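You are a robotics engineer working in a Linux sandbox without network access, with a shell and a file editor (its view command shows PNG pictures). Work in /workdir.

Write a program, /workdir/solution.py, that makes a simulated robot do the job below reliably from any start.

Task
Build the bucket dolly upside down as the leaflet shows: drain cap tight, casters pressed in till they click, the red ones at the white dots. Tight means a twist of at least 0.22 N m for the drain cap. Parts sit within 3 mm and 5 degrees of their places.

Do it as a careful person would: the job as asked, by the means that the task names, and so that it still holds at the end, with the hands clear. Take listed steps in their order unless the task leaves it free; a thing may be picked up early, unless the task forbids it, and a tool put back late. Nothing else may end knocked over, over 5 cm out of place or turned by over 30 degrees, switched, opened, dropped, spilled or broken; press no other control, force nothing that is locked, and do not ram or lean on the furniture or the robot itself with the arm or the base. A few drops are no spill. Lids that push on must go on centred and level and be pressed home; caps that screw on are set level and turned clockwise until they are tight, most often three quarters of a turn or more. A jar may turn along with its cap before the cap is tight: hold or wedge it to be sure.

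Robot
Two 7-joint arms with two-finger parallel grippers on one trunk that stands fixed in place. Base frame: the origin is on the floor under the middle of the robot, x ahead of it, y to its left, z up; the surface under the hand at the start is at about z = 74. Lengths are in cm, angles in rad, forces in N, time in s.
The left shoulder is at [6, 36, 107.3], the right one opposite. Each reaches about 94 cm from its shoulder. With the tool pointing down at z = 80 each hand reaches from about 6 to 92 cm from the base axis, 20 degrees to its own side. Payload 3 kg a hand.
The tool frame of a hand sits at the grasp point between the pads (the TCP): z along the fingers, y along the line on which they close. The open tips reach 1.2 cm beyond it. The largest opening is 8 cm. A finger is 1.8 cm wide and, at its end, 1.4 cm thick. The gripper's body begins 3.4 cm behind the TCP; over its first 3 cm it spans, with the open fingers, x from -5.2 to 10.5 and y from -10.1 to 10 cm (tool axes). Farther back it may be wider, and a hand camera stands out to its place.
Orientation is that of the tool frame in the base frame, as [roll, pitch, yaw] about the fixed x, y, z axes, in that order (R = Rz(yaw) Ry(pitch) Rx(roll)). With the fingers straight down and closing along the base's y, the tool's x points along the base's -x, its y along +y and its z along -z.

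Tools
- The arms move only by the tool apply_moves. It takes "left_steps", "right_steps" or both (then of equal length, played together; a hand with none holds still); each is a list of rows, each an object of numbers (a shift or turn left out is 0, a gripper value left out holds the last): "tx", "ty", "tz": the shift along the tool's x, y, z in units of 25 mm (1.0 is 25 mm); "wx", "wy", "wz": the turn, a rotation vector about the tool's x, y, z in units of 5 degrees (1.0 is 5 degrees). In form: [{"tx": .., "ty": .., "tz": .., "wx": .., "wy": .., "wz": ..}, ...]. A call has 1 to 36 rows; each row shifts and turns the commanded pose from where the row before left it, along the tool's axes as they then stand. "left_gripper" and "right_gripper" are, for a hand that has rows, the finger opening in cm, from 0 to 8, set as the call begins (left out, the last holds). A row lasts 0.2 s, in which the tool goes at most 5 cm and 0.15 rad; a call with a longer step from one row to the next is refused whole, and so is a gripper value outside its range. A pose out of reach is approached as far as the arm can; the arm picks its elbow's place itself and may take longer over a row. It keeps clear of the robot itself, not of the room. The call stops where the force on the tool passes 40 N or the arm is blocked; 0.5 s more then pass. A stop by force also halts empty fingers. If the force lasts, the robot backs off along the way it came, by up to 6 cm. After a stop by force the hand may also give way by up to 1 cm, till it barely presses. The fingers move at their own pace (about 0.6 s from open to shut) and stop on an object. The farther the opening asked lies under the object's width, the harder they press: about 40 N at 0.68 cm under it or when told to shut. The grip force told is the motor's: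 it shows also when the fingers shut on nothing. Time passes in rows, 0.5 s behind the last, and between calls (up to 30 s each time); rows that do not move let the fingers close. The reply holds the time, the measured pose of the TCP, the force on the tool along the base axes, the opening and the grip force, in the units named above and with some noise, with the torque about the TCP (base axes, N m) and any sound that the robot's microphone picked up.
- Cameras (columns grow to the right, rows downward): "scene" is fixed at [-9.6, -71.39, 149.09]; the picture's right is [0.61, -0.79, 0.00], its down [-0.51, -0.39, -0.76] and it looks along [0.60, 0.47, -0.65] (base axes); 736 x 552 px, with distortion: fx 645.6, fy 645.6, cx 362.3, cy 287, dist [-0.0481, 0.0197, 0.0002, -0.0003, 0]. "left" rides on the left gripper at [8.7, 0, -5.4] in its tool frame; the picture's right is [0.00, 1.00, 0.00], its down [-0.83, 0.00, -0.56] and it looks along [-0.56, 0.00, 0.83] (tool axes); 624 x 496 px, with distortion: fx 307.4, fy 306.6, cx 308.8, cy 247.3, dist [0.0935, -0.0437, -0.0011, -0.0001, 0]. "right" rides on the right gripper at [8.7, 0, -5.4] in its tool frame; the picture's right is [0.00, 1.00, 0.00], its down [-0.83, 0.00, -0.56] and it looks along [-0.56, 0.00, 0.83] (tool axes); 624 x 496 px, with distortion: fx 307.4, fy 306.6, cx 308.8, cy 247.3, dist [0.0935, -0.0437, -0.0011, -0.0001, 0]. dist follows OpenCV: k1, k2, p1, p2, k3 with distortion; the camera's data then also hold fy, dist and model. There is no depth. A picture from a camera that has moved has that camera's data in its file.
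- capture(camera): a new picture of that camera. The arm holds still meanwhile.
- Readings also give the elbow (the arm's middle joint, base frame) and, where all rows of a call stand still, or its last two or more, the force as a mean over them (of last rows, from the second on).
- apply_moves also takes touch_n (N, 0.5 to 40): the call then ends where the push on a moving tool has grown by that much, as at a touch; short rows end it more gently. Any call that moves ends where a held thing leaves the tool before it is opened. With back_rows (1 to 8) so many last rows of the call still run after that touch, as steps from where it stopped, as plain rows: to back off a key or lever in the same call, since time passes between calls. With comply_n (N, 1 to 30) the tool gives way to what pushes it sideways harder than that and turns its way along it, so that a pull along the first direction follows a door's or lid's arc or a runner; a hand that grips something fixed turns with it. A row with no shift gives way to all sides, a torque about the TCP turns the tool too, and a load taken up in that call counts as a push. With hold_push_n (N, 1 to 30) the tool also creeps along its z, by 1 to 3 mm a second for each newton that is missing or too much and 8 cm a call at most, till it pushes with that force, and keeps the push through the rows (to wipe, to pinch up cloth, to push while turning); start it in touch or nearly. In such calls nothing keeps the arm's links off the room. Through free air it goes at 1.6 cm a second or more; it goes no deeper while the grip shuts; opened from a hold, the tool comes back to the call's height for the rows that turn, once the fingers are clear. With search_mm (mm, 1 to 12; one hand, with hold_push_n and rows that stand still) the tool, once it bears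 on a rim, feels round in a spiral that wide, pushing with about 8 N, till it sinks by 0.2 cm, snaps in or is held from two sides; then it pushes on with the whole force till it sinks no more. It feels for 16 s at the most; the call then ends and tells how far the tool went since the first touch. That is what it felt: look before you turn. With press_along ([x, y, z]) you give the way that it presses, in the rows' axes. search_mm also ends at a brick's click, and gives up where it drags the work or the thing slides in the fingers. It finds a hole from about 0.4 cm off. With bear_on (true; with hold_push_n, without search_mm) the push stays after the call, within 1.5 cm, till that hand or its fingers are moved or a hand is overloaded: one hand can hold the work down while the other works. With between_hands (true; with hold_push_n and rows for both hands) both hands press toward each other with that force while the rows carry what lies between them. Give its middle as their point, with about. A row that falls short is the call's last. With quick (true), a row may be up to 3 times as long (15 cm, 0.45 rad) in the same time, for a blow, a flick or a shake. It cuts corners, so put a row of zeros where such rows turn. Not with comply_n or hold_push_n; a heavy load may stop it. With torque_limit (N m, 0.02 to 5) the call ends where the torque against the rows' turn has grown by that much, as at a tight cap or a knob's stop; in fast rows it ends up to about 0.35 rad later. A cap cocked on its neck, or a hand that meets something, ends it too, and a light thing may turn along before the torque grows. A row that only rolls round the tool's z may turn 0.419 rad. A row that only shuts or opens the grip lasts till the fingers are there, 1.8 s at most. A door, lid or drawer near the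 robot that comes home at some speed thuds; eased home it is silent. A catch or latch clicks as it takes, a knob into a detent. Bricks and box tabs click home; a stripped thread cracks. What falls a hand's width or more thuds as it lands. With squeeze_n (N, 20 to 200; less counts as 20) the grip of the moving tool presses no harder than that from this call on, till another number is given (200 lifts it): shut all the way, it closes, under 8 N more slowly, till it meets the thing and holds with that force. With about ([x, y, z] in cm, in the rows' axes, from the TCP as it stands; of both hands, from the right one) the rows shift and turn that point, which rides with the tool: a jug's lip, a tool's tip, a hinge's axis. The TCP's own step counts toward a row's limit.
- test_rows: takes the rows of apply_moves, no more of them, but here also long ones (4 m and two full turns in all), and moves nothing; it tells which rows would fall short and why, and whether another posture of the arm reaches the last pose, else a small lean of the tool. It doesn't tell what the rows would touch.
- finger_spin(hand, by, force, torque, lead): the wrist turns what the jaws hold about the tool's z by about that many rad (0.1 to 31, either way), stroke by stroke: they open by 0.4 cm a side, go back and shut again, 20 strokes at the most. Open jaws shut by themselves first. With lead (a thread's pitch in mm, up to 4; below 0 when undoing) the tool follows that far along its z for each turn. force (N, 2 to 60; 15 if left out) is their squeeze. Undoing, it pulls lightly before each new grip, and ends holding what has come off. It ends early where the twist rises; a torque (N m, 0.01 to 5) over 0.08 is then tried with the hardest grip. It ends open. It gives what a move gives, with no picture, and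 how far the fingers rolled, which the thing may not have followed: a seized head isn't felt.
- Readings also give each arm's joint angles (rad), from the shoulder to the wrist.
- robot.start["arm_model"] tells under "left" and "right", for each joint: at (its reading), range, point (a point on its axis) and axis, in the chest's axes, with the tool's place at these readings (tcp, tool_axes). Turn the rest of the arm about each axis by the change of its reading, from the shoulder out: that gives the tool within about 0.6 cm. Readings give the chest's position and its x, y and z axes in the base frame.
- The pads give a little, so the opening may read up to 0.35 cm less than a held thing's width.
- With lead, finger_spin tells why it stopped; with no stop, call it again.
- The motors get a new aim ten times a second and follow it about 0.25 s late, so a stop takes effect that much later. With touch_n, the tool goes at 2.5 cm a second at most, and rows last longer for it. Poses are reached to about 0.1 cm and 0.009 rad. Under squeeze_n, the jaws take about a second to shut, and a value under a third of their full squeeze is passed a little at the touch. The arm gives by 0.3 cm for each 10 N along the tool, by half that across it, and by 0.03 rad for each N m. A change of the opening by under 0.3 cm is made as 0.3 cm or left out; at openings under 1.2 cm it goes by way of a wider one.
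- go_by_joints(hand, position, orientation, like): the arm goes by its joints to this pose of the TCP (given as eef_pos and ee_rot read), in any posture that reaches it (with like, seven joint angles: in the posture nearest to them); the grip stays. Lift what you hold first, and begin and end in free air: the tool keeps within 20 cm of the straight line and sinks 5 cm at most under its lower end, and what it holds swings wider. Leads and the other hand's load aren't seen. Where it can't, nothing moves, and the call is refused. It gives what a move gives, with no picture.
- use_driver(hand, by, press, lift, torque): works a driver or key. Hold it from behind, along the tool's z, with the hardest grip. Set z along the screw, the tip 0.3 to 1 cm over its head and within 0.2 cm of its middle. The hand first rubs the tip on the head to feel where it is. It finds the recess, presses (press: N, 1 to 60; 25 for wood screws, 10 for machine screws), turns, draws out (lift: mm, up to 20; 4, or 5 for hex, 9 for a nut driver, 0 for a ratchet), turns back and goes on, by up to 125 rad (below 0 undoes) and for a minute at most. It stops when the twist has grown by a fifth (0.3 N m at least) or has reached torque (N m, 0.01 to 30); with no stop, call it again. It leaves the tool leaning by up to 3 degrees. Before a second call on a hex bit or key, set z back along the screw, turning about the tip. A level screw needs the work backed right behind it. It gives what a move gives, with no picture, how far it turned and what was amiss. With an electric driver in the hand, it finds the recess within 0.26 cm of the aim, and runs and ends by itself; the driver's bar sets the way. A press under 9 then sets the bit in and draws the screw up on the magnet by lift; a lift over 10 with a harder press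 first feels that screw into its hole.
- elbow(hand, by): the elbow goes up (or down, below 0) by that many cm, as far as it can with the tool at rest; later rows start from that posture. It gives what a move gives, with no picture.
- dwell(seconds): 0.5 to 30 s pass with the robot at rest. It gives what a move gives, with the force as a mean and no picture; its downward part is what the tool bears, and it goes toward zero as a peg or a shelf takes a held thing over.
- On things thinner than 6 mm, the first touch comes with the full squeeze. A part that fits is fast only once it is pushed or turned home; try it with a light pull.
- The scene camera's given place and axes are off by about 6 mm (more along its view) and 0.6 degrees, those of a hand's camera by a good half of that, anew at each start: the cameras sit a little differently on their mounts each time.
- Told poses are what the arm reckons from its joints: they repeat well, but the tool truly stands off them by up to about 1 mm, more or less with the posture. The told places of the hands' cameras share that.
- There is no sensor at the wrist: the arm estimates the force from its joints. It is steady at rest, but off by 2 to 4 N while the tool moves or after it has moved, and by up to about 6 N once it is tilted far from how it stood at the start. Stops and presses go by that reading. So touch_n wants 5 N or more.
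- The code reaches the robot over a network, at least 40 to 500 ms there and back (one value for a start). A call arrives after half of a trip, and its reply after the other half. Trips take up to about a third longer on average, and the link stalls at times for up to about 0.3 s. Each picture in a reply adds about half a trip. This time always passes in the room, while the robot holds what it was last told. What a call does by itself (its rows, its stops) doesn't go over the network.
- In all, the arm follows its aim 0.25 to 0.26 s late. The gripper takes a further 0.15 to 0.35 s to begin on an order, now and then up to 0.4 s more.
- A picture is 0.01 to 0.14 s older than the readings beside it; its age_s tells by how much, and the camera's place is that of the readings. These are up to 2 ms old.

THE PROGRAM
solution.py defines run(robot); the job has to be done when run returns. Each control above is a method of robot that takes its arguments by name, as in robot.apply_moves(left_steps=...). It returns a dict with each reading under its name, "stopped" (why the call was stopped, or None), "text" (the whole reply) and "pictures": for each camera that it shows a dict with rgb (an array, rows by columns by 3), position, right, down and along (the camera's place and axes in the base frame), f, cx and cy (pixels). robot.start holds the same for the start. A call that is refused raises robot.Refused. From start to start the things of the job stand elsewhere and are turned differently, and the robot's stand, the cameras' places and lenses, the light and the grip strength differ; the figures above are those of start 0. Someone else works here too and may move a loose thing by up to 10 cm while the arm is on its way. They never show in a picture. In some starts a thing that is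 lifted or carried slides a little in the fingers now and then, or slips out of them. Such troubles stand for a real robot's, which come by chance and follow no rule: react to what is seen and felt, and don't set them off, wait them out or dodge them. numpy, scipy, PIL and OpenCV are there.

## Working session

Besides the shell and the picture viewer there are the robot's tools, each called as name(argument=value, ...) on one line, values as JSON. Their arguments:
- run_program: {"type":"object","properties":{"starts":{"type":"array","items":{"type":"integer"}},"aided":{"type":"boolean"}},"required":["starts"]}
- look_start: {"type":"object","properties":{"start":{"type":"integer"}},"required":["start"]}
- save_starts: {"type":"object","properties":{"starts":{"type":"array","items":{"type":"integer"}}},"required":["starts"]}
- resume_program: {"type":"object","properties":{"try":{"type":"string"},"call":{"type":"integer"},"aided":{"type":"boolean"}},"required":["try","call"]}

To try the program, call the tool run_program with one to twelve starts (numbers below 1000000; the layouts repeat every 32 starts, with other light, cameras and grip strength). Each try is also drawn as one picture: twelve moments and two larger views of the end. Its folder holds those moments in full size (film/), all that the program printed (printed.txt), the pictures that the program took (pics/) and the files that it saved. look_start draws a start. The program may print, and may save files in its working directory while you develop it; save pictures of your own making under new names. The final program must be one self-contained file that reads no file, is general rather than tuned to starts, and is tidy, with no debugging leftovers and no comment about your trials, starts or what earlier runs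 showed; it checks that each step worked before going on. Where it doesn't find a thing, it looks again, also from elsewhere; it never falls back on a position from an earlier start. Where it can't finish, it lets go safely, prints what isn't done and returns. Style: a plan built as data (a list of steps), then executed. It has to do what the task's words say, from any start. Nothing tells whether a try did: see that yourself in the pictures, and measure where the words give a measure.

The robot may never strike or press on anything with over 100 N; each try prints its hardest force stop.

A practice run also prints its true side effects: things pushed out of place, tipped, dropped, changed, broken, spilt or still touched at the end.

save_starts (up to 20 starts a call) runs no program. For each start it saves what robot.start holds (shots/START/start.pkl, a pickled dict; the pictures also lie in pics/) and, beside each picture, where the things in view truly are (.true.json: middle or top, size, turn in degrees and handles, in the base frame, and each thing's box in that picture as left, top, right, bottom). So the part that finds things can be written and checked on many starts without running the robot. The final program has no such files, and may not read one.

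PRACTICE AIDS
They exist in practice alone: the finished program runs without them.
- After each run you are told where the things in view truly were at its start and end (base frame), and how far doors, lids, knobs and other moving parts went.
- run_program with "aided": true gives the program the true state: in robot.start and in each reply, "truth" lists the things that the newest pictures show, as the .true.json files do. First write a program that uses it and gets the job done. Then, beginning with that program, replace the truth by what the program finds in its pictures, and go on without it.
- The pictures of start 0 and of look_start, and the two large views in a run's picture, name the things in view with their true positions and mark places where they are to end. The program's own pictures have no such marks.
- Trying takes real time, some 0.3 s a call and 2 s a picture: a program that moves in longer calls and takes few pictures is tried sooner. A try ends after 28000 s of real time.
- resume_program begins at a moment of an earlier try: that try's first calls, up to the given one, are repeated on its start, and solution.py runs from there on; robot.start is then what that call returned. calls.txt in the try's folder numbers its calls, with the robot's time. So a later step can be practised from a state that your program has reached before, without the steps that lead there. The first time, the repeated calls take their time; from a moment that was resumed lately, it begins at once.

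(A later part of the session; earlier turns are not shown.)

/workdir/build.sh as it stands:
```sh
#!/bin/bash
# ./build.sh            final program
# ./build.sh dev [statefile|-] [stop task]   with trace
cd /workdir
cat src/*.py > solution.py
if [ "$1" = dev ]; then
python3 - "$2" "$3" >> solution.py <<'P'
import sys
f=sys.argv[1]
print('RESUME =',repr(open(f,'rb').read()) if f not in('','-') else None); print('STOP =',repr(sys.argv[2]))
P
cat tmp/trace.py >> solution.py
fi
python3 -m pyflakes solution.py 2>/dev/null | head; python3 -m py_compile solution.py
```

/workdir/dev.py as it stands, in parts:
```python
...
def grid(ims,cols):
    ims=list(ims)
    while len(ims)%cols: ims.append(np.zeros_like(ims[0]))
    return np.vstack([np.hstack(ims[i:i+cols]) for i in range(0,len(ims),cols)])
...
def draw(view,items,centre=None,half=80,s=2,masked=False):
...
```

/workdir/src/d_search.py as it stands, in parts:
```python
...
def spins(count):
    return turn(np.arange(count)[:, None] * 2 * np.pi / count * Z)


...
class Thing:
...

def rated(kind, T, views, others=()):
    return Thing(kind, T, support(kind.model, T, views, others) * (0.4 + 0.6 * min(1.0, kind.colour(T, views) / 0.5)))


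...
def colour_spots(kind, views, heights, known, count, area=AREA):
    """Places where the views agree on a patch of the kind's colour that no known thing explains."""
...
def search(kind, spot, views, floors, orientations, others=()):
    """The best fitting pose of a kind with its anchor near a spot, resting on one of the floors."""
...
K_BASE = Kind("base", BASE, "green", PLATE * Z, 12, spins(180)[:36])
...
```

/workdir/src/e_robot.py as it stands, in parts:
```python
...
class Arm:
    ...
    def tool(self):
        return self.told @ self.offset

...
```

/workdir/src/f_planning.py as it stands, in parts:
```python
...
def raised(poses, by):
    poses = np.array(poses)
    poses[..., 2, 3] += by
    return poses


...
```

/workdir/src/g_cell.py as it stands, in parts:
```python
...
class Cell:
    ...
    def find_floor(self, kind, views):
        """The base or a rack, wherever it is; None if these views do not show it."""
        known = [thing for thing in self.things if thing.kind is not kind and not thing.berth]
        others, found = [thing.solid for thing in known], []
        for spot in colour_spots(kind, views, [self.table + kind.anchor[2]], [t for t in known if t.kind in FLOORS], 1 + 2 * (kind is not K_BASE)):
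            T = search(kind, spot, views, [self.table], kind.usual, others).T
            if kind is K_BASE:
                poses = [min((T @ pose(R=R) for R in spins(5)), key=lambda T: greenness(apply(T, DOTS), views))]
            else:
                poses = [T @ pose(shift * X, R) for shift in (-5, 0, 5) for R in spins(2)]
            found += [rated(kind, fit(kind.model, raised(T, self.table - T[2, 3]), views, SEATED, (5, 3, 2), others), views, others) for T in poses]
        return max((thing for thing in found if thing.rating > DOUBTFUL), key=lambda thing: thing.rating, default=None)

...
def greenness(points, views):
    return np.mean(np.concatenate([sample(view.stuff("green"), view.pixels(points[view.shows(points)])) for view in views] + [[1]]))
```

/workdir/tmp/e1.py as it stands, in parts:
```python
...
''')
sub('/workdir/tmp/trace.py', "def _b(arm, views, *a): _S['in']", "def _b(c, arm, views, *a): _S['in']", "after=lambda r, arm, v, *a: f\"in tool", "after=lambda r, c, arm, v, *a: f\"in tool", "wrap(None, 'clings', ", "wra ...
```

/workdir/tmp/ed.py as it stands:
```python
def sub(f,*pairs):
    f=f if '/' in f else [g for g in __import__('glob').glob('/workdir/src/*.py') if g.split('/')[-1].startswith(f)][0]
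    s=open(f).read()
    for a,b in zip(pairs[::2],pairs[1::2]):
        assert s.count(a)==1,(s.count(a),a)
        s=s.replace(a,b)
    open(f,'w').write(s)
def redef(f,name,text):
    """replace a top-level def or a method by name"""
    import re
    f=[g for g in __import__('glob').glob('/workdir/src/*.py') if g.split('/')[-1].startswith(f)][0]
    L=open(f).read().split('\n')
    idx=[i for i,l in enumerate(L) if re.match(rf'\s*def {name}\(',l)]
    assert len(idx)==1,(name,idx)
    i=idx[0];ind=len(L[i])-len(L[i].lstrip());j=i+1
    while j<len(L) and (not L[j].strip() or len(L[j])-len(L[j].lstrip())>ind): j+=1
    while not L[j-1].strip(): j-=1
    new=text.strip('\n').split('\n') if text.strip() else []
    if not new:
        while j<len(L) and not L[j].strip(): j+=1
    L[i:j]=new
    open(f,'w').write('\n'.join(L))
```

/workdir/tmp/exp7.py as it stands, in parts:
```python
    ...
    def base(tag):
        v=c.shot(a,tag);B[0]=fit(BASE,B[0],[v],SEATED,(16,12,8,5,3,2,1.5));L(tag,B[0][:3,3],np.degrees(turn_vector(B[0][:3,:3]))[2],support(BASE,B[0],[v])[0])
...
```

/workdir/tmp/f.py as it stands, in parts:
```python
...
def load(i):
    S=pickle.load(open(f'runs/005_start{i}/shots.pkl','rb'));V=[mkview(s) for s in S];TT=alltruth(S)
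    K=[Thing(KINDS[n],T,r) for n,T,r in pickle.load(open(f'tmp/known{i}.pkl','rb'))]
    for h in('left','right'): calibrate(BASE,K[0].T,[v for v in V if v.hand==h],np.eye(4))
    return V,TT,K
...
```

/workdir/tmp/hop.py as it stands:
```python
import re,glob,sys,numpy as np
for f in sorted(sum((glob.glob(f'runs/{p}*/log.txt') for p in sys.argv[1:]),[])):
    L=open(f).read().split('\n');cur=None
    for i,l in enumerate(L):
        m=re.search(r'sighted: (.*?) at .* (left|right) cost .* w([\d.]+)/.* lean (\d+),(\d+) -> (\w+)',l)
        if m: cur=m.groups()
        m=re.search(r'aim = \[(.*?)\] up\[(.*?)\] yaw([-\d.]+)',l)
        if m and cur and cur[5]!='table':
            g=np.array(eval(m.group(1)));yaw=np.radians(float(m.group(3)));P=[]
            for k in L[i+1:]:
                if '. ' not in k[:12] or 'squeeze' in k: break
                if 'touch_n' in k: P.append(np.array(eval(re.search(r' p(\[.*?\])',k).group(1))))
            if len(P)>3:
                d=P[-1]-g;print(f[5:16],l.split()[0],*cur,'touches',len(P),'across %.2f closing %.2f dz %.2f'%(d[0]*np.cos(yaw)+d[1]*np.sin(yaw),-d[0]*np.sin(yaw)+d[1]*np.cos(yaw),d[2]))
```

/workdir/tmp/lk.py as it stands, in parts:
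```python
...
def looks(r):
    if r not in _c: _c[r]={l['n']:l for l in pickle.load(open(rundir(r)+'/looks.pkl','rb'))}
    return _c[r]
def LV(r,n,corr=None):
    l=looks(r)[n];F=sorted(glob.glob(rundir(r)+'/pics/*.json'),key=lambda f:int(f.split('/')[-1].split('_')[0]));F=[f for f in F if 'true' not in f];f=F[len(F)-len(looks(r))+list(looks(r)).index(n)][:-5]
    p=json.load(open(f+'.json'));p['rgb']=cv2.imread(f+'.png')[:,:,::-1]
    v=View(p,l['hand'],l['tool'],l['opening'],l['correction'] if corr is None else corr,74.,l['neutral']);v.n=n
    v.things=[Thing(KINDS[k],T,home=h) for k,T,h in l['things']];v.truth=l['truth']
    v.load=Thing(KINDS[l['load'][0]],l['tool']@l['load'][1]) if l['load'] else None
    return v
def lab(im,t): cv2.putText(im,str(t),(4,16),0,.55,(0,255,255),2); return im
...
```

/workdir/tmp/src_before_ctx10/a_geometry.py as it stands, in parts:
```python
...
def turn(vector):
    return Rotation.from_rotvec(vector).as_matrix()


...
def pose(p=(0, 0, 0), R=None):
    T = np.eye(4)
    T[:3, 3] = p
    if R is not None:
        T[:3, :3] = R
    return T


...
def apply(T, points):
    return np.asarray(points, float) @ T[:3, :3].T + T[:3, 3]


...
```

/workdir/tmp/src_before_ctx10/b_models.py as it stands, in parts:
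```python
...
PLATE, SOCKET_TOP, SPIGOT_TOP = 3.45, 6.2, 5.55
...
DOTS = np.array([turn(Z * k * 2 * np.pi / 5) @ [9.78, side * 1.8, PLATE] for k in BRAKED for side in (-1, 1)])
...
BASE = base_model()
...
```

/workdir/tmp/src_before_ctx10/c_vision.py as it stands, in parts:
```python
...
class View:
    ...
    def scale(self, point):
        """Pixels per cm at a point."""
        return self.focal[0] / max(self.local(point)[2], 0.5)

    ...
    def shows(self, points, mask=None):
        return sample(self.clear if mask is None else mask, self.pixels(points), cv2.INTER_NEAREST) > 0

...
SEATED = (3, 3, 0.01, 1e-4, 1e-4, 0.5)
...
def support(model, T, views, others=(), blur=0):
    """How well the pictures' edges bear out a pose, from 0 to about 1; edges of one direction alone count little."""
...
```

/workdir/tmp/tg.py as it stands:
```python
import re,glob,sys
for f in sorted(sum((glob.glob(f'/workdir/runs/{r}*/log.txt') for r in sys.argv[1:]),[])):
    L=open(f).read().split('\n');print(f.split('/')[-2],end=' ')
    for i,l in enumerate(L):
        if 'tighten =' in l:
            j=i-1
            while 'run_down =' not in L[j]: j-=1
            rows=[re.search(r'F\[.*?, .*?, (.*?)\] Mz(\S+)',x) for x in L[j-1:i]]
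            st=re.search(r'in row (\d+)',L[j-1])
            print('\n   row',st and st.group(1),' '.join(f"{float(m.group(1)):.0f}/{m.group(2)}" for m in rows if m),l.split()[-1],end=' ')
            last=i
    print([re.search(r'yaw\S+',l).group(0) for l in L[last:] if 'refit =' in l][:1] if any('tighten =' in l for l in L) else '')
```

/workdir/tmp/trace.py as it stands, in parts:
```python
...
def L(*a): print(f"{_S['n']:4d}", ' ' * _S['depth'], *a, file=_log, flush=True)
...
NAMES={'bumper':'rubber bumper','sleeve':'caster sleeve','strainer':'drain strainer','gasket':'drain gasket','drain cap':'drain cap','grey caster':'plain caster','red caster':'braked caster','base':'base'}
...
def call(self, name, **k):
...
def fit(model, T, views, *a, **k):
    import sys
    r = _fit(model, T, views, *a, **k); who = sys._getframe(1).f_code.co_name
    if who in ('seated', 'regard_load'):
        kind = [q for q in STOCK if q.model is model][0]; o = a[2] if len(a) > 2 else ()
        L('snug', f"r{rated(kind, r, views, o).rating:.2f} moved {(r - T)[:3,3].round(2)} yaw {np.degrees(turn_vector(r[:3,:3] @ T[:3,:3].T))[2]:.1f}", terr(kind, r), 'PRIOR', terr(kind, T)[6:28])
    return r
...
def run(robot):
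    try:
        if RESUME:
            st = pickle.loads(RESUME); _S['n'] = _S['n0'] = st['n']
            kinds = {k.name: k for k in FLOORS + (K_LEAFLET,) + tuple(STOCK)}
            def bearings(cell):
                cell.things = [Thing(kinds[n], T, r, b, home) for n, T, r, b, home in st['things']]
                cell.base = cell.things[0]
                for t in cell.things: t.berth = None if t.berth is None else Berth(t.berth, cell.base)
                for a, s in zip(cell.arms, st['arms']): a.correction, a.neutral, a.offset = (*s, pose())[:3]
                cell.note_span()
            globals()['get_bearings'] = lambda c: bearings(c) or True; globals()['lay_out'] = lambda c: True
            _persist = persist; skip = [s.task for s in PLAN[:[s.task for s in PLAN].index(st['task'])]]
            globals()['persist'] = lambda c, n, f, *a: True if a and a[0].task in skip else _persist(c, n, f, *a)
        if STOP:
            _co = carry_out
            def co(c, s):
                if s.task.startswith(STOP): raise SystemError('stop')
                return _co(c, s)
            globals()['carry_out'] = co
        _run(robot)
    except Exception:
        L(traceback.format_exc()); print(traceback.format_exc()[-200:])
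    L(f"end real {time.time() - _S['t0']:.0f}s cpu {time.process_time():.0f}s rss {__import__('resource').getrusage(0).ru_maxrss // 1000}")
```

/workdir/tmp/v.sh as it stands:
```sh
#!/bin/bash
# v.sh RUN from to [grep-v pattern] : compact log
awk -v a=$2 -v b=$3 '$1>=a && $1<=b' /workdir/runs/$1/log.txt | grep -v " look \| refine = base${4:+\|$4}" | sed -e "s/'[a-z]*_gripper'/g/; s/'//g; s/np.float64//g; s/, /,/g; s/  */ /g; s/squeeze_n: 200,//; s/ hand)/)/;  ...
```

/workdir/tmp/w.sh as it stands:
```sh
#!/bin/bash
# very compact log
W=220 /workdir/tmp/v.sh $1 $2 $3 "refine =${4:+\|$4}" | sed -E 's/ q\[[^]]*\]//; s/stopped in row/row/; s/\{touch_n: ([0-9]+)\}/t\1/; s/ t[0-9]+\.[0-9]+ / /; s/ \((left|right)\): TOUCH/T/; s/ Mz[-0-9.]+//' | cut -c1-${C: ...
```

```bash
cd /workdir; cat > tmp/t4.py <<'E'
import sys; sys.path.insert(0,'/workdir/tmp')
from cs import *
for r in ('030_start21','022_start6','024_start13','029_start17','030_start23'):
    ns=list(looks(r));V=[LV(r,n) for n in ns[:8]];old=LV(r,ns[40]).things[0].T
    kind=K_BASE
    spot=colour_spots(kind,V,[74+PLATE],[],1)[0];T0=search(kind,spot,V,[74.],kind.usual).T
    T=min((T0 @ pose(R=R) for R in spins(5)), key=lambda T: greenness(apply(T, DOTS), V))
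    T=fit(BASE,raised(T,74-T[2,3]),V,SEATED,(5,3,2))
    yaw=lambda T:np.degrees(np.arctan2(T[1,0],T[0,0])).round(1)
    print(r,spot,T[:2,3],yaw(T),old[:2,3],yaw(old),[round(support(BASE,T,V,blur=b),2) for b in (0,1,2,4)],'each',[round(support(BASE,fit(BASE,T,[v],SEATED,(8,5,3,2)),[v]),2) for v in V if v.shows(apply(T,BASE.points)).mean()>0.3],
      'wrong',[[round(support(BASE,T@pose(s,turn(a*Z)),V,blur=b),2) for b in (0,2)] for s,a in ((0*X,0.6),(3*X,0))])
E
OMP_NUM_THREADS=1 python3 tmp/t4.py
```

```text
030_start21 [59.   -6.   77.45] [58.13 -5.66] -0.4 [57.96 -6.12] -0.1 [np.float64(0.23), np.float64(0.28), np.float64(0.37), np.float64(0.55)] each [np.float64(0.39), np.float64(0.38), np.float64(0.13), np.float64(0.23)] wrong [[np.float64(0.02), np.float64(0.03)], [np.float64(-0.01), np.float64(-0.02)]]
022_start6 [63.   -1.   77.45] [62.74 -1.55] -0.0 [62.86 -1.12] -0.1 [np.float64(0.31), np.float64(0.35), np.float64(0.42), np.float64(0.56)] each [np.float64(0.18), np.float64(0.07), np.float64(0.61), np.float64(0.66)] wrong [[np.float64(0.03), np.float64(0.04)], [np.float64(-0.01), np.float64(-0.01)]]
024_start13 [68.   -7.   77.45] [68.62 -6.37] -0.2 [68.08 -6.17] -0.0 [np.float64(0.3), np.float64(0.34), np.float64(0.41), np.float64(0.54)] each [np.float64(0.07), np.float64(0.09), np.float64(0.66), np.float64(0.49)] wrong [[np.float64(0.03), np.float64(0.04)], [np.float64(-0.01), np.float64(-0.01)]]
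029_start17 [59.   -6.   77.45] [58.11 -6.36] 0.2 [57.97 -6.43] 0.3 [np.float64(0.31), np.float64(0.38), np.float64(0.51), np.float64(0.75)] each [np.float64(0.66), np.float64(0.77), np.float64(0.42), np.float64(0.43)] wrong [[np.float64(0.04), np.float64(0.07)], [np.float64(-0.02), np.float64(-0.03)]]
030_start23 [54.5   3.   77.45] [53.02  3.26] -0.2 [53.21  3.96] -0.1 [np.float64(0.59), np.float64(0.66), np.float64(0.77), np.float64(0.94)] each [np.float64(0.67), np.float64(0.64), np.float64(0.52), np.float64(0.58)] wrong [[np.float64(0.08), np.float64(0.09)], [np.float64(-0.01), np.float64(-0.02)]]
```

```bash
cd /workdir; python3 - <<'E'
import sys; sys.path.insert(0,'/workdir/tmp')
from ed import *
sub('d','''def rated(kind, T, views, others=()):
    return Thing(kind, T, support(kind.model, T, views, others) *''','''def rated(kind, T, views, others=(), blur=0):
    return Thing(kind, T, support(kind.model, T, views, others, blur) *''')
sub('g','''            found += [rated(kind, fit(kind.model, raised(T, self.table - T[2, 3]), views, SEATED, (5, 3, 2), others), views, others) for T in poses]''',
'''            poses = [fit(kind.model, raised(T, self.table - T[2, 3]), views, SEATED, (5, 3, 2), others) for T in poses]
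            found += [rated(kind, T, views, others, 4 * (kind is K_BASE)) for T in poses]''')
sub('/workdir/tmp/trace.py','''    L(f"end real''','''    try:
        c = _S['cell']; tr = c.call('capture', camera='left').get('truth') or []
        L('FINAL', ' '.join(f"{t['name'].split()[-1][:3]}{t['centre'][2]}" + (f"/{t['yaw']:.0f}" if t['name'].endswith('caster') else '') for t in tr if any(v in t['name'] for v in NAMES.values())), f"baseyaw {np.degrees(np.arctan2(c.base.T[1,0], c.base.T[0,0])):.1f}")
    except Exception as e: L('FINAL?', e)
    L(f"end real''')
E
./build.sh dev; OMP_NUM_THREADS=1 python3 - <<'E'
import pickle
for s in (16,17,21,22,23):
    l=pickle.load(open(f'/workdir/runs/030_start{s}/looks.pkl','rb'))[-1]
    print(s,' '.join(f"{t['name'].split()[-1][:3]}{t['centre'][2]}" for t in l['truth']))
E
grep -c "in_hole = False" runs/030*/log.txt; python3 tmp/hop.py 030 | tail -12; python3 tmp/tg.py 030 | tail -7
```

```text
16 bum78.2 sle79.5 bum78.2 sle79.5 bum78.2 sle79.5 bum78.2 sle79.5 bum78.2 sle79.5 str79.2 gas77.8 cas83.2 cas83.1 cas83.1 cas83.1
17 bum78.2 sle79.5 bum78.2 sle79.5 bum78.2 sle79.5 bum78.2 sle79.5 bum78.2 sle79.5 str79.2 gas77.8 cas83.2 cas83.1 cas83.1 cas83.1
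21 bum78.2 sle79.5 bum78.2 sle79.5 bum78.2 sle79.5 bum78.2 sle79.5 bum78.2 sle79.5 str79.2 gas77.8 cas83.1 cas83.1 cas83.1 cas83.1
22 bum78.2 sle79.5 bum78.2 sle79.5 bum78.2 sle79.5 bum78.2 sle79.5 bum78.2 sle79.5 str79.2 gas77.8 cas83.2 cas83.1 cas83.1 cas83.1
23 bum78.2 sle79.5 bum78.2 sle79.5 bum78.2 sle79.5 bum78.2 sle79.5 bum78.2 sle79.5 str79.2 gas77.8 cas83.2 cas83.1 cas83.1 cas83.1
runs/030_start16/log.txt:0
runs/030_start17/log.txt:0
runs/030_start21/log.txt:0
runs/030_start22/log.txt:0
runs/030_start23/log.txt:0
runs/030_start24/log.txt:0
030_start16 284 bumper right 1.15 0 0 base touches 6 across -0.02 closing -0.14 dz 2.08
030_start21 433 sleeve right 2.49 11 11 base touches 8 across 0.10 closing -0.24 dz 0.06
030_start23 306 bumper left 1.15 0 0 base touches 7 across 0.11 closing -0.01 dz 2.22
030_start23 368 sleeve left 2.49 0 0 base touches 7 across 0.08 closing 0.07 dz 0.19
   row 21 1/0.43 21/0.53 17/0.63 13/0.28 17/0.96 15/0.08 True ['yaw-0.1']
030_start23 
   row 6 2/0.14 21/0.05 17/0.58 18/0.26 False 
   row 2 -0/-0.16 20/-0.09 28/-0.05 25/0.39 23/0.5 26/0.24 False 
   row 2 -1/0.17 20/0.14 25/0.08 22/0.82 21/0.06 True ['yaw6.3']
030_start24 
   row 21 1/0.07 20/0.06 25/-0.02 23/0.32 25/0.48 25/-0.02 True ['yaw0.4']
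```

run_program(starts=[24,25,26,27,28,29], aided=true)

```text
start 24: the program ran to its end; ended at 1752 s after 799 calls; force stops 0; side effects: none; picture: runs/031_start24/film.png
truly, at the start (base frame, cm): rubber bumper middle [41.2, -29.8, 74.8], turned -86.0 degrees; caster sleeve middle [56.2, -44.4, 75.5], turned -127.0 degrees; rubber bumper middle [40.5, -44.9, 74.8], turned 108.0 degrees; caster sleeve middle [49.6, -43.4, 75.5], turned 113.0 degrees; rubber bumper middle [83.6, -26.8, 74.8], turned 160.0 degrees; caster sleeve middle [35.1, -10.8, 75.5], turned 81.0 degrees; rubber bumper middle [72.3, -50.2, 74.8], turned -144.0 degrees; caster sleeve middle [62.3, -35.5, 75.5], turned -81.0 degrees; rubber bumper middle [54.1, -35.5, 74.8], turned -15.0 degrees; caster sleeve middle [43.1, -21.0, 75.5], turned -28.0 degrees; drain strainer middle [54.1, -20.5, 75.2], turned 171.0 degrees; drain gasket middle [76.2, -40.3, 74.4], turned -107.0 degrees; plain caster middle [41.4, 44.7, 75.5], turned 24.0 degrees; plain caster middle [58.4, 45.9, 75.5], turned 64.0 degrees; braked caster middle [53.2, 18.2, 75.5], turned 33.0 degrees; braked caster middle [73.7, 38.1, 75.5], turned -176.0 degrees
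truly, at the end (base frame, cm): rubber bumper middle [57.6, 12.0, 78.2], turned -18.0 degrees; caster sleeve middle [57.1, -15.0, 79.5], turned -91.0 degrees; rubber bumper middle [57.1, -15.0, 78.2], turned -131.0 degrees; rubber bumper middle [41.7, 7.2, 78.2], turned -66.0 degrees; rubber bumper middle [67.1, -1.7, 78.2], turned -102.0 degrees; caster sleeve middle [57.6, 12.0, 79.5], turned -38.0 degrees; rubber bumper middle [41.2, -9.6, 78.2], turned 20.0 degrees; caster sleeve middle [67.2, -1.7, 79.5], turned -1.0 degrees; drain gasket middle [53.0, -1.4, 77.8], turned -71.0 degrees; plain caster middle [57.6, 10.7, 83.1], turned -91.0 degrees; plain caster middle [67.1, -3.0, 83.1], turned -91.0 degrees; braked caster middle [41.3, -11.1, 83.1], turned -91.0 degrees; braked caster middle [41.6, 5.6, 83.1], turned -91.0 degrees; plain caster middle [57.0, -16.3, 83.1], turned -91.0 degrees; drain cap middle [53.0, -1.4, 80.1], turned -171.0 degrees
Mishap: the grasp of a red caster failed.
Mishap: a grey caster does not go into its place.
The dolly is built.

start 25: the program ran to its end; ended at 1381 s after 645 calls; force stops 0; side effects: none; picture: runs/031_start25/film.png
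truly, at the start (base frame, cm): rubber bumper middle [51.3, -44.0, 74.8], turned -36.0 degrees; caster sleeve middle [66.2, -31.2, 75.5], turned 67.0 degrees; rubber bumper middle [53.8, -60.2, 74.8], turned -86.0 degrees; caster sleeve middle [69.8, -40.9, 75.5], turned -110.0 degrees; rubber bumper middle [63.1, -47.7, 74.8], turned -96.0 degrees; caster sleeve middle [71.6, -45.6, 75.5], turned -11.0 degrees; rubber bumper middle [80.3, -46.4, 74.8], turned -20.0 degrees; caster sleeve middle [63.1, -62.2, 75.5], turned 29.0 degrees; rubber bumper middle [78.4, -60.7, 74.8], turned -1.0 degrees; caster sleeve middle [84.4, -12.8, 75.5], turned 30.0 degrees; drain strainer middle [69.8, -55.9, 75.2], turned 137.0 degrees; drain gasket middle [71.0, -51.0, 74.4], turned -90.0 degrees; plain caster middle [50.7, 37.1, 75.5], turned 11.0 degrees; plain caster middle [67.7, 31.3, 75.5], turned -105.0 degrees; braked caster middle [61.4, 6.8, 75.5], turned 94.0 degrees; braked caster middle [77.0, 16.3, 78.3], turned -158.0 degrees
truly, at the end (base frame, cm): rubber bumper middle [67.6, -24.6, 78.2], turned -1.0 degrees; caster sleeve middle [67.6, 2.4, 79.5], turned 49.0 degrees; rubber bumper middle [51.7, -19.4, 78.2], turned -38.0 degrees; rubber bumper middle [77.5, -11.1, 78.2], turned -146.0 degrees; rubber bumper middle [67.7, 2.4, 78.2], turned 25.0 degrees; rubber bumper middle [51.8, -2.6, 78.2], turned 11.0 degrees; caster sleeve middle [67.6, -24.6, 79.5], turned 85.0 degrees; drain gasket middle [63.2, -11.0, 77.8], turned -56.0 degrees; plain caster middle [67.7, 1.2, 83.1], turned -90.0 degrees; plain caster middle [67.6, -25.8, 83.1], turned -90.0 degrees; braked caster middle [51.7, -20.9, 83.1], turned -90.0 degrees; braked caster middle [51.8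, -4.3, 83.1], turned -90.0 degrees; drain cap middle [63.2, -11.1, 80.1], turned 83.0 degrees
The dolly is built.

start 26: the program ran to its end; ended at 1963 s after 848 calls; force stops 0; side effects: none; picture: runs/031_start26/film.png
truly, at the start (base frame, cm): rubber bumper middle [64.6, -27.1, 74.8], turned 178.0 degrees; caster sleeve middle [51.9, -48.0, 75.5], turned -46.0 degrees; rubber bumper middle [55.2, -32.8, 74.8], turned -83.0 degrees; caster sleeve middle [88.1, -18.4, 75.5], turned 24.0 degrees; rubber bumper middle [81.6, -39.0, 74.8], turned -36.0 degrees; caster sleeve middle [91.2, -23.6, 75.5], turned -98.0 degrees; rubber bumper middle [66.3, -34.8, 74.8], turned -91.0 degrees; caster sleeve middle [88.7, -9.6, 75.5], turned -99.0 degrees; rubber bumper middle [80.8, -26.6, 74.8], turned 125.0 degrees; caster sleeve middle [62.9, -46.6, 75.5], turned 179.0 degrees; drain strainer middle [73.6, -28.8, 75.2], turned 12.0 degrees; drain gasket middle [68.9, -43.3, 74.4], turned 134.0 degrees; plain caster middle [56.0, 51.0, 75.5], turned -139.0 degrees; plain caster middle [68.2, 50.6, 75.5], turned 34.0 degrees; braked caster middle [64.0, 29.9, 78.8], turned -90.0 degrees; braked caster middle [88.1, 20.1, 75.5], turned -180.0 degrees
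truly, at the end (base frame, cm): rubber bumper middle [72.7, 18.3, 78.2], turned -103.0 degrees; rubber bumper middle [82.7, 4.9, 78.2], turned -120.0 degrees; rubber bumper middle [73.0, -8.7, 78.2], turned -19.0 degrees; rubber bumper middle [56.9, 13.2, 78.2], turned -28.0 degrees; rubber bumper middle [57.0, -3.6, 78.2], turned 159.0 degrees; caster sleeve middle [72.8, 18.4, 79.5], turned 162.0 degrees; drain gasket middle [68.4, 4.8, 77.8], turned -84.0 degrees; plain caster middle [72.9, -9.9, 83.1], turned -90.0 degrees; plain caster middle [72.8, 17.1, 83.1], turned -90.0 degrees; braked caster middle [56.9, 11.6, 83.1], turned -90.0 degrees; braked caster middle [57.0, -5.1, 83.1], turned -90.0 degrees; plain caster middle [82.6, 3.7, 83.1], turned -90.0 degrees; drain cap middle [68.4, 4.9, 80.1], turned -53.0 degrees
Mishap: the left hand was stopped on its way: stopped in row 14 (left hand): the held thing left the tool; the commanded pose is now the measured one.
Mishap: a grey caster did not come away: stopped in row 7 (left hand): the held thing left the tool; the commanded pose is now the measured one.
Mishap: the left hand was stopped on its way: stopped in row 9 (left hand): the held thing left the tool; the commanded pose is now the measured one.
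The dolly is built.

start 27: the program ran to its end; ended at 1375 s after 599 calls; force stops 0; side effects: none; picture: runs/031_start27/film.png
truly, at the start (base frame, cm): rubber bumper middle [37.4, -30.4, 74.8], turned 165.0 degrees; caster sleeve middle [52.2, -49.8, 75.5], turned 126.0 degrees; rubber bumper middle [37.9, -41.9, 74.8], turned 43.0 degrees; caster sleeve middle [75.1, -24.4, 75.5], turned 100.0 degrees; rubber bumper middle [61.5, -48.9, 74.8], turned -118.0 degrees; caster sleeve middle [49.1, -29.3, 75.5], turned 97.0 degrees; rubber bumper middle [51.8, -41.5, 74.8], turned 156.0 degrees; caster sleeve middle [35.3, -12.2, 75.5], turned -25.0 degrees; rubber bumper middle [57.0, -33.1, 74.8], turned 99.0 degrees; caster sleeve middle [76.2, 5.9, 75.5], turned -17.0 degrees; drain strainer middle [59.1, -41.4, 75.2], turned -36.0 degrees; drain gasket middle [71.0, -37.0, 74.4], turned 55.0 degrees; plain caster middle [46.8, 44.9, 75.5], turned -111.0 degrees; plain caster middle [54.0, 34.2, 78.8], turned -90.0 degrees; braked caster middle [49.0, 24.9, 78.8], turned -90.0 degrees; braked caster middle [78.6, 37.8, 75.5], turned 74.0 degrees
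truly, at the end (base frame, cm): rubber bumper middle [67.5, -0.2, 78.2], turned -143.0 degrees; rubber bumper middle [57.7, -13.8, 78.2], turned -16.0 degrees; rubber bumper middle [57.4, 13.2, 78.2], turned 26.0 degrees; rubber bumper middle [41.9, -8.9, 78.2], turned -156.0 degrees; rubber bumper middle [41.7, 7.8, 78.2], turned 142.0 degrees; drain gasket middle [53.2, -0.4, 77.8], turned 78.0 degrees; plain caster middle [57.8, -15.1, 83.1], turned -89.0 degrees; plain caster middle [67.4, -1.4, 83.1], turned -89.0 degrees; braked caster middle [41.6, 6.3, 83.1], turned -89.0 degrees; braked caster middle [41.9, -10.4, 83.1], turned -89.0 degrees; plain caster middle [57.4, 11.9, 83.1], turned -89.0 degrees; drain cap middle [53.2, -0.4, 80.1], turned -63.0 degrees
The dolly is built.

start 28: the program ran to its end; ended at 1542 s after 762 calls; force stops 0; side effects: none; picture: runs/031_start28/film.png
truly, at the start (base frame, cm): rubber bumper middle [54.1, -33.7, 74.8], turned 143.0 degrees; caster sleeve middle [52.3, -15.2, 75.5], turned -15.0 degrees; rubber bumper middle [61.8, -47.5, 74.8], turned -50.0 degrees; caster sleeve middle [51.5, -19.5, 75.8], turned -90.0 degrees; rubber bumper middle [74.1, -39.8, 74.8], turned -122.0 degrees; caster sleeve middle [92.5, -20.7, 75.5], turned 137.0 degrees; rubber bumper middle [62.5, -30.1, 74.8], turned -95.0 degrees; caster sleeve middle [40.2, 9.8, 75.5], turned -57.0 degrees; rubber bumper middle [44.1, -36.2, 74.8], turned -12.0 degrees; caster sleeve middle [78.4, -20.9, 75.5], turned -129.0 degrees; drain strainer middle [65.5, -39.1, 75.2], turned -121.0 degrees; drain gasket middle [83.4, -12.1, 74.4], turned 175.0 degrees; plain caster middle [43.9, 42.4, 75.5], turned -49.0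 degrees; plain caster middle [59.8, 50.1, 75.5], turned 96.0 degrees; braked caster middle [54.0, 29.9, 78.8], turned -90.0 degrees; braked caster middle [78.2, 44.6, 75.5], turned -74.0 degrees
truly, at the end (base frame, cm): rubber bumper middle [47.5, -4.8, 78.2], turned 164.0 degrees; caster sleeve middle [73.0, 4.3, 79.5], turned 36.0 degrees; rubber bumper middle [62.8, 17.5, 78.2], turned 106.0 degrees; caster sleeve middle [62.7, 17.5, 79.5], turned -58.0 degrees; rubber bumper middle [73.0, 4.3, 78.2], turned -64.0 degrees; caster sleeve middle [63.6, -9.4, 79.5], turned -147.0 degrees; rubber bumper middle [47.0, 11.9, 78.2], turned -128.0 degrees; caster sleeve middle [47.5, -4.8, 79.5], turned -58.0 degrees; rubber bumper middle [63.5, -9.5, 78.2], turned 35.0 degrees; caster sleeve middle [47.0, 11.9, 79.5], turned -88.0 degrees; drain gasket middle [58.8, 3.9, 77.8], turned -164.0 degrees; plain caster middle [63.6, -10.7, 83.1], turned -88.0 degrees; plain caster middle [73.0, 3.1, 83.1], turned -88.0 degrees; braked caster middle [47.6, -6.4, 83.1], turned -88.0 degrees; braked caster middle [47.1, 10.3, 83.1], turned -88.0 degrees; plain caster middle [62.8, 16.3, 83.1], turned -88.0 degrees
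Mishap: a red caster does not go into its place.
Mishap: the left hand was stopped on its way: stopped in row 4 (left hand): the held thing left the tool; the commanded pose is now the measured one.
The dolly is built.

start 29: the program ran to its end; ended at 1720 s after 693 calls; force stops 0; side effects: none; picture: runs/031_start29/film.png
truly, at the start (base frame, cm): rubber bumper middle [49.4, -56.7, 74.8], turned -135.0 degrees; caster sleeve middle [41.5, -29.2, 75.5], turned 29.0 degrees; rubber bumper middle [68.6, -54.1, 74.8], turned 163.0 degrees; caster sleeve middle [41.3, -51.5, 75.5], turned 144.0 degrees; rubber bumper middle [71.2, -44.4, 74.8], turned 4.0 degrees; caster sleeve middle [55.7, -47.1, 75.5], turned -59.0 degrees; rubber bumper middle [79.4, -33.6, 74.8], turned -51.0 degrees; caster sleeve middle [49.4, -48.7, 75.5], turned -66.0 degrees; rubber bumper middle [62.9, -45.1, 74.8], turned -90.0 degrees; caster sleeve middle [81.8, -8.6, 75.5], turned 147.0 degrees; drain strainer middle [65.0, -38.1, 75.2], turned -119.0 degrees; drain gasket middle [53.1, -40.0, 74.4], turned -118.0 degrees; plain caster middle [43.7, 32.5, 75.5], turned -22.0 degrees; plain caster middle [59.0, 29.2, 78.8], turned -90.0 degrees; braked caster middle [49.3, 13.5, 76.3], turned 70.0 degrees; braked caster middle [70.4, 26.9, 78.8], turned -177.0 degrees
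truly, at the end (base frame, cm): rubber bumper middle [62.1, 7.5, 78.2], turned 45.0 degrees; rubber bumper middle [62.5, -19.6, 78.2], turned -148.0 degrees; plain caster middle [62.5, -20.8, 83.1], turned -89.0 degrees; plain caster middle [72.1, -7.1, 83.1], turned -89.0 degrees; plain caster middle [62.1, 6.2, 83.1], turned -89.0 degrees
Mishap: the right hand was stopped on its way: stopped in row 19 (right hand): the held thing left the tool; the commanded pose is now the measured one.
Mishap: the right hand was stopped on its way: stopped in row 5 (right hand): the held thing left the tool; the commanded pose is now the measured one.
The dolly is built.
```

```bash
cd /workdir; grep -h FINAL runs/031*/log.txt | cut -c1-170; for s in 24 28; do grep -n "MISHAP" runs/031_start$s/log.txt | cut -c1-100; done; grep -c "in_hole = False" runs/031*/log.txt | tr '\n' ' '
```

```text
 799  FINAL bum78.2 sle79.5 bum78.2 sle79.5 bum78.2 sle79.5 bum78.2 sle79.5 bum78.2 sle79.5 str79.2 gas77.8 cas83.1/-91 cas83.1/-91 cas83.1/-91 cas83.1/-91 baseyaw -1.4
 645  FINAL bum78.2 sle79.5 bum78.2 sle79.5 bum78.2 sle79.5 bum78.2 sle79.5 bum78.2 sle79.5 str79.2 gas77.8 cas83.1/-90 cas83.1/-90 cas83.1/-90 cas83.1/-90 baseyaw -0.2
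 848  FINAL bum78.2 sle79.5 bum78.2 sle79.5 bum78.2 sle79.5 bum78.2 sle79.5 bum78.2 sle79.5 str79.2 gas77.8 cas83.1/-90 cas83.1/-90 cas83.1/-90 cas83.1/-90 baseyaw -0.0
 599  FINAL bum78.2 sle79.5 bum78.2 sle79.5 bum78.2 sle79.5 bum78.2 sle79.5 bum78.2 sle79.5 str79.2 gas77.8 cas83.1/-89 cas83.1/-89 cas83.1/-89 cas83.1/-89 baseyaw 0.5
 762  FINAL bum78.2 sle79.5 bum78.2 sle79.5 bum78.2 sle79.5 bum78.2 sle79.5 bum78.2 sle79.5 str79.2 gas77.8 cas83.1/-88 cas83.1/-88 cas83.1/-88 cas83.1/-88 baseyaw 1.9
 693  FINAL bum78.2 sle79.5 bum78.2 sle79.5 bum78.2 sle79.5 bum78.2 sle79.5 bum78.2 sle79.5 str79.2 gas77.8 cas83.1/-89 cas83.1/-89 cas83.1/-89 cas83.1/-89 baseyaw 1.0
849: 458    MISHAP the grasp of a red caster failed
1048: 589    MISHAP a grey caster does not go into its place
810: 438    MISHAP a red caster does not go into its place
995: 540     MISHAP the left hand was stopped on its way: stopped in row 4 (left hand): the held thi
runs/031_start24/log.txt:0 runs/031_start25/log.txt:0 runs/031_start26/log.txt:0 runs/031_start27/log.txt:0 runs/031_start28/log.txt:0 runs/031_start29/log.txt:0 
```

```bash
cd /workdir; C=150 tmp/w.sh 031_start24 560 592 | grep -v "refit"; echo; C=150 tmp/w.sh 031_start28 412 440 | grep -v refit
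```

```text
 560 . l3 p[67.17,-3.24,87.82] F[1.6,-0.8,-0.4] w2.81 
 561 . l20 t7 p[67.16,-3.28,87.2] F[1.3,-0.6,0.7] w2.81 row 8T 
 562 . l16 t7 p[67.16,-3.3,87.19] F[0.7,0.3,0.5] w2.81 row 5T 
 563 . l3 p[67.14,-3.06,87.78] F[1.3,-1.0,-1.2] w2.81 
 564 . l20 t7 p[67.13,-3.06,87.21] F[2.3,2.0,-0.8] w2.81 row 9T 
 565 . l16 t7 p[67.13,-3.08,87.19] F[2.2,1.7,-0.5] w2.81 row 4T 
 566 . l3 p[66.95,-2.99,87.8] F[-0.9,0.5,-2.8] w2.81 
 567 . l20 t7 p[66.99,-2.96,87.21] F[0.1,-0.4,-0.8] w2.81 row 8T 
 568 . l16 t7 p[66.99,-2.99,87.2] F[-0.6,-0.3,-0.1] w2.81 row 5T 
 569 . l3 p[66.77,-3.04,87.8] F[2.2,0.3,-3.3] w2.81 
 570 . l20 t7 p[66.8,-3.07,87.2] F[1.2,0.2,0.4] w2.81 row 7T 
 571 . l16 t7 p[66.81,-3.1,87.19] F[1.5,0.2,-0.3] w2.81 row 5T 
 572 . l3 p[66.71,-3.28,87.77] F[-0.6,1.6,-3.1] w2.81 
 573 . l20 t7 p[66.7,-3.29,87.22] F[2.8,0.4,1.3] w2.81 row 7T 
 574 . l16 t7 p[66.7,-3.32,87.21] F[2.1,0.9,0.0] w2.81 row 5T 
 575 . l4 p[66.99,-3.59,87.78] F[-0.8,3.9,-3.7] w2.81 
 576 . l20 t7 p[67.0,-3.56,87.19] F[0.7,-0.4,0.7] w2.81 row 7T 
 577 . l16 t7 p[67.01,-3.65,87.17] F[1.6,0.8,-1.9] w2.81 row 5T 
 578 . l6 p[66.97,-2.74,87.83] F[0.2,0.0,-1.1] w2.81 
 579 . l20 t7 p[66.95,-2.71,86.39] F[1.7,2.4,0.0] w2.81 row 14T 
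 580 . l10 t7 p[66.9,-2.74,86.37] F[2.7,1.8,-0.8] w2.81 row 4T 
 581 . l5 p[66.95,-2.73,88.84] F[1.6,1.4,-3.0] w2.81 
 582 . l3 p[66.93,-7.24,91.05] F[-0.3,1.0,-2.7] w2.81 
 583 regard_load: PRIOR 
 583 regard_load = in tool: d[-0.17 -0.05 0.32] [ 0.7 4. -0.3]
 583 aim = [67.08,-2.86,85.54] up[0.02,0.07,-1.0] yaw89.0 HELD 
 584 . l5 p[67.02,-2.89,88.76] F[0.6,1.0,-1.0] w2.81 
 585 . l1 p[67.01,-2.9,88.82] F[1.3,3.3,-1.5] w2.81 
 586 . l1 p[66.99,-2.98,88.84] F[0.1,1.2,-2.5] w2.81 
 587 . l24 t7 p[67.01,-3.02,87.34] F[-0.6,-0.5,1.5] w2.81 row 13T 
 588 . l14 t7 p[67.0,-2.96,87.31] F[0.8,1.7,-1.5] w2.81 row 5T 
 589 . l5 p[66.99,-2.95,89.78] F[-2.1,3.6,-3.6] w2.81 
 589 MISHAP a grey caster does not go into its place
 590 . r0 {seconds: 1.5} p[56.05,-59.92,109.89] F[1.1,-0.2,0.8] w7.88 
 590 put_away: 
 591 . l11 p[66.97,14.0,84.29] F[1.0,0.3,-2.5] w2.81 
 592 . l23 t7 p[67.03,14.0,80.32] F[1.6,-0.5,0.2] w2.81 row 23T 

 413 . l3 {g: 4.3} p[62.14,30.04,86.98] F[-1.8,0.7,-0.4] w4.26 
 414 locate = True red caster r0.51 [54.06,31.48,74.41] up[-0.0,0.0,1.0] yaw-90.0 TRUTH d[0.06,0.03,0.06] tilt0 yaw-90.0
 414 sighted = True
 414 take: 
 415 . l5 {g: 4.3} p[54.0,30.11,84.76] F[-0.1,0.0,-0.7] w4.26 
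 416 . l13 t8 p[54.07,30.0,80.89] F[-0.9,1.0,0.2] w4.26 
 417 . l1 {g: 0.0} p[54.06,30.0,80.89] F[-1.2,0.9,0.1] w2.81 
 417 enter: 
 418 . l8 t20 p[54.06,29.99,83.84] F[0.1,0.9,-3.0] w2.81 
 419 . l10 p[43.6,7.39,90.92] F[-0.6,0.4,-2.3] w2.81 
 420 regard_load: PRIOR d[0.04,-0.07,-0.01] tilt0 yaw-88.0
 420 regard_load = in tool: d[-0.88 0.16 0.82] [-1.8 -0.6 -1.2]
 420 aim = [46.69,11.2,85.96] up[-0.03,0.01,-1.0] yaw91.4 HELD d[0.23,-0.94,-0.84] tilt0 yaw-88.0
 421 . l5 p[46.7,11.24,89.23] F[-0.9,0.3,-1.1] w2.81 
 422 . l24 t7 p[46.67,11.28,87.45] F[-0.4,1.4,0.1] w2.81 row 15T 
 423 . l12 t7 p[46.68,11.26,87.45] F[-0.4,1.1,0.5] w2.81 row 3T 
 424 . l5 p[46.59,11.24,90.0] F[-0.7,0.5,-2.3] w2.81 
 425 . l2 p[46.69,7.2,91.85] F[-0.6,1.5,-2.9] w2.81 
 426 regard_load: PRIOR d[0.19,-0.92,-0.82] tilt2 yaw-89.0
 426 regard_load = in tool: d[ 0.01 -0.02 -0.09] [ 0. -4.4 -0.2]
 426 aim = [46.7,10.95,85.92] up[-0.03,0.09,-1.0] yaw91.0 HELD d[0.17,-0.91,-0.73] tilt2 yaw-89.0
 427 . l4 p[46.66,11.05,89.18] F[-0.9,-0.2,-0.5] w2.81 
 428 . l24 t7 p[46.65,11.05,87.35] F[0.4,0.7,1.4] w2.81 row 16T 
 429 . l12 t7 p[46.65,11.04,87.34] F[0.0,0.5,0.8] w2.81 row 3T 
 430 . l5 p[46.57,11.11,89.8] F[-1.1,0.9,-3.1] w2.81 
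 431 . l3 p[46.69,6.92,91.86] F[0.1,1.5,-1.5] w2.81 
 432 regard_load: PRIOR d[0.18,-0.87,-0.78] tilt6 yaw-89.0
 432 regard_load = in tool: d[0. 0. 0.] [0. 0. 0.]
 432 aim = [46.71,10.95,85.92] up[-0.03,0.09,-1.0] yaw90.9 HELD d[0.18,-0.87,-0.78] tilt6 yaw-89.0
 433 . l5 p[46.66,11.08,89.22] F[-0.9,0.1,-1.5] w2.81 
 434 . l1 p[46.66,11.07,89.24] F[-1.0,0.1,-1.5] w2.81 
 435 . l1 p[46.7,10.98,89.24] F[-0.6,-0.2,-1.5] w2.81 
 436 . l24 t7 p[46.66,11.02,87.34] F[0.3,1.0,0.7] w2.81 row 14T 
 437 . l12 t7 p[46.69,11.01,87.34] F[0.6,1.3,0.9] w2.81 row 4T 
 438 . l5 p[46.68,10.98,89.85] F[-1.0,0.9,-3.4] w2.81 
 438 MISHAP a red caster does not go into its place
 439 . r0 {seconds: 1.5} p[56.04,-59.94,109.97] F[0.8,-2.3,-0.3] w0.0 
 439 put_away: 
 440 . l17 p[50.07,51.82,84.71] F[-1.7,-0.1,-2.7] w2.81 
```

```bash
cd /workdir; C=150 tmp/w.sh 031_start24 535 559 | grep -v "refit" | head -30; cat > tmp/t5.py <<'E'
import sys; sys.path.insert(0,'/workdir/tmp')
from lk import *
ims=[]
for run,n,n2 in (('031_start28',420,426),('031_start24',583,583)):
    v=LV(run,n);w=LV(run,n2);T2=v.tool@looks(run)[n2]['load'][1];c=v.load.middle;h=v.scale(c)*4.2
    for items in ([],[v.load.solid],[(v.load.kind.model,T2)]): ims.append(lab(cv2.resize(draw(v,items,c,h,250/h),(500,500)),n))
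cv2.imwrite('tmp/a.png',grid(ims,3))
E
OMP_NUM_THREADS=1 python3 tmp/t5.py
```

```text
 535 . l16 t7 p[67.11,-2.99,87.24] F[-1.2,1.0,0.9] w2.81 row 5T 
 536 . l3 p[66.97,-2.78,87.85] F[1.5,1.7,-2.3] w2.81 
 537 . l20 t7 p[67.02,-2.8,87.24] F[1.4,0.9,-0.2] w2.81 row 7T 
 538 . l16 t7 p[66.98,-2.81,87.23] F[0.0,1.6,-1.1] w2.81 row 5T 
 539 . l3 p[66.72,-2.93,87.78] F[2.7,1.4,-4.8] w2.81 
 540 . l20 t7 p[66.74,-2.95,87.25] F[1.5,1.5,0.9] w2.81 row 7T 
 541 . l16 t7 p[66.74,-2.98,87.24] F[0.9,0.9,1.0] w2.81 row 5T 
 542 . l3 p[66.78,-3.07,87.84] F[-0.4,-0.1,-1.6] w2.81 
 543 . l20 t7 p[66.82,-3.12,87.25] F[1.3,2.0,-1.3] w2.81 row 8T 
 544 . l16 t7 p[66.82,-3.15,87.23] F[0.4,1.1,-1.8] w2.81 row 5T 
 545 . l4 p[66.89,-3.5,87.72] F[1.9,1.4,-2.2] w2.81 
 546 . l19 t7 p[66.9,-3.52,87.19] F[-0.4,2.1,-1.0] w2.81 row 8T 
 547 . l16 t7 p[66.91,-3.55,87.18] F[-0.5,2.1,-0.9] w2.81 row 5T 
 548 . l6 p[66.95,-2.5,87.8] F[0.4,0.5,-1.9] w2.81 
 549 . l20 t7 p[66.92,-2.57,86.42] F[1.9,2.4,0.1] w2.81 row 13T 
 550 . l11 t7 p[66.92,-2.6,86.41] F[1.7,1.6,-0.1] w2.81 row 4T 
 551 . l5 p[66.97,-2.54,88.88] F[2.2,-0.7,-4.0] w2.81 
 552 . l3 p[66.91,-7.06,91.01] F[1.1,3.2,-2.5] w2.81 
 553 regard_load: PRIOR 
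 553 regard_load = in tool: d[0. 0. 0.] [0. 0. 0.]
 553 aim = [67.08,-3.12,85.2] up[0.01,0.14,-0.99] yaw89.5 HELD 
 554 . l5 p[66.99,-3.21,88.51] F[-0.1,-1.0,-2.1] w2.81 
 555 . l25 t7 p[67.01,-3.21,87.19] F[1.1,-0.3,-1.6] w2.81 row 14T 
 556 . l16 t7 p[67.01,-3.24,87.18] F[-0.1,0.4,-2.1] w2.81 row 5T 
 557 . l3 p[66.94,-3.38,87.83] F[0.7,1.3,-1.1] w2.81 
 558 . l20 t7 p[66.93,-3.41,87.22] F[2.3,0.1,-2.1] w2.81 row 9T 
 559 . l16 t7 p[66.91,-3.42,87.23] F[0.8,0.2,0.0] w2.81 row 4T 
```

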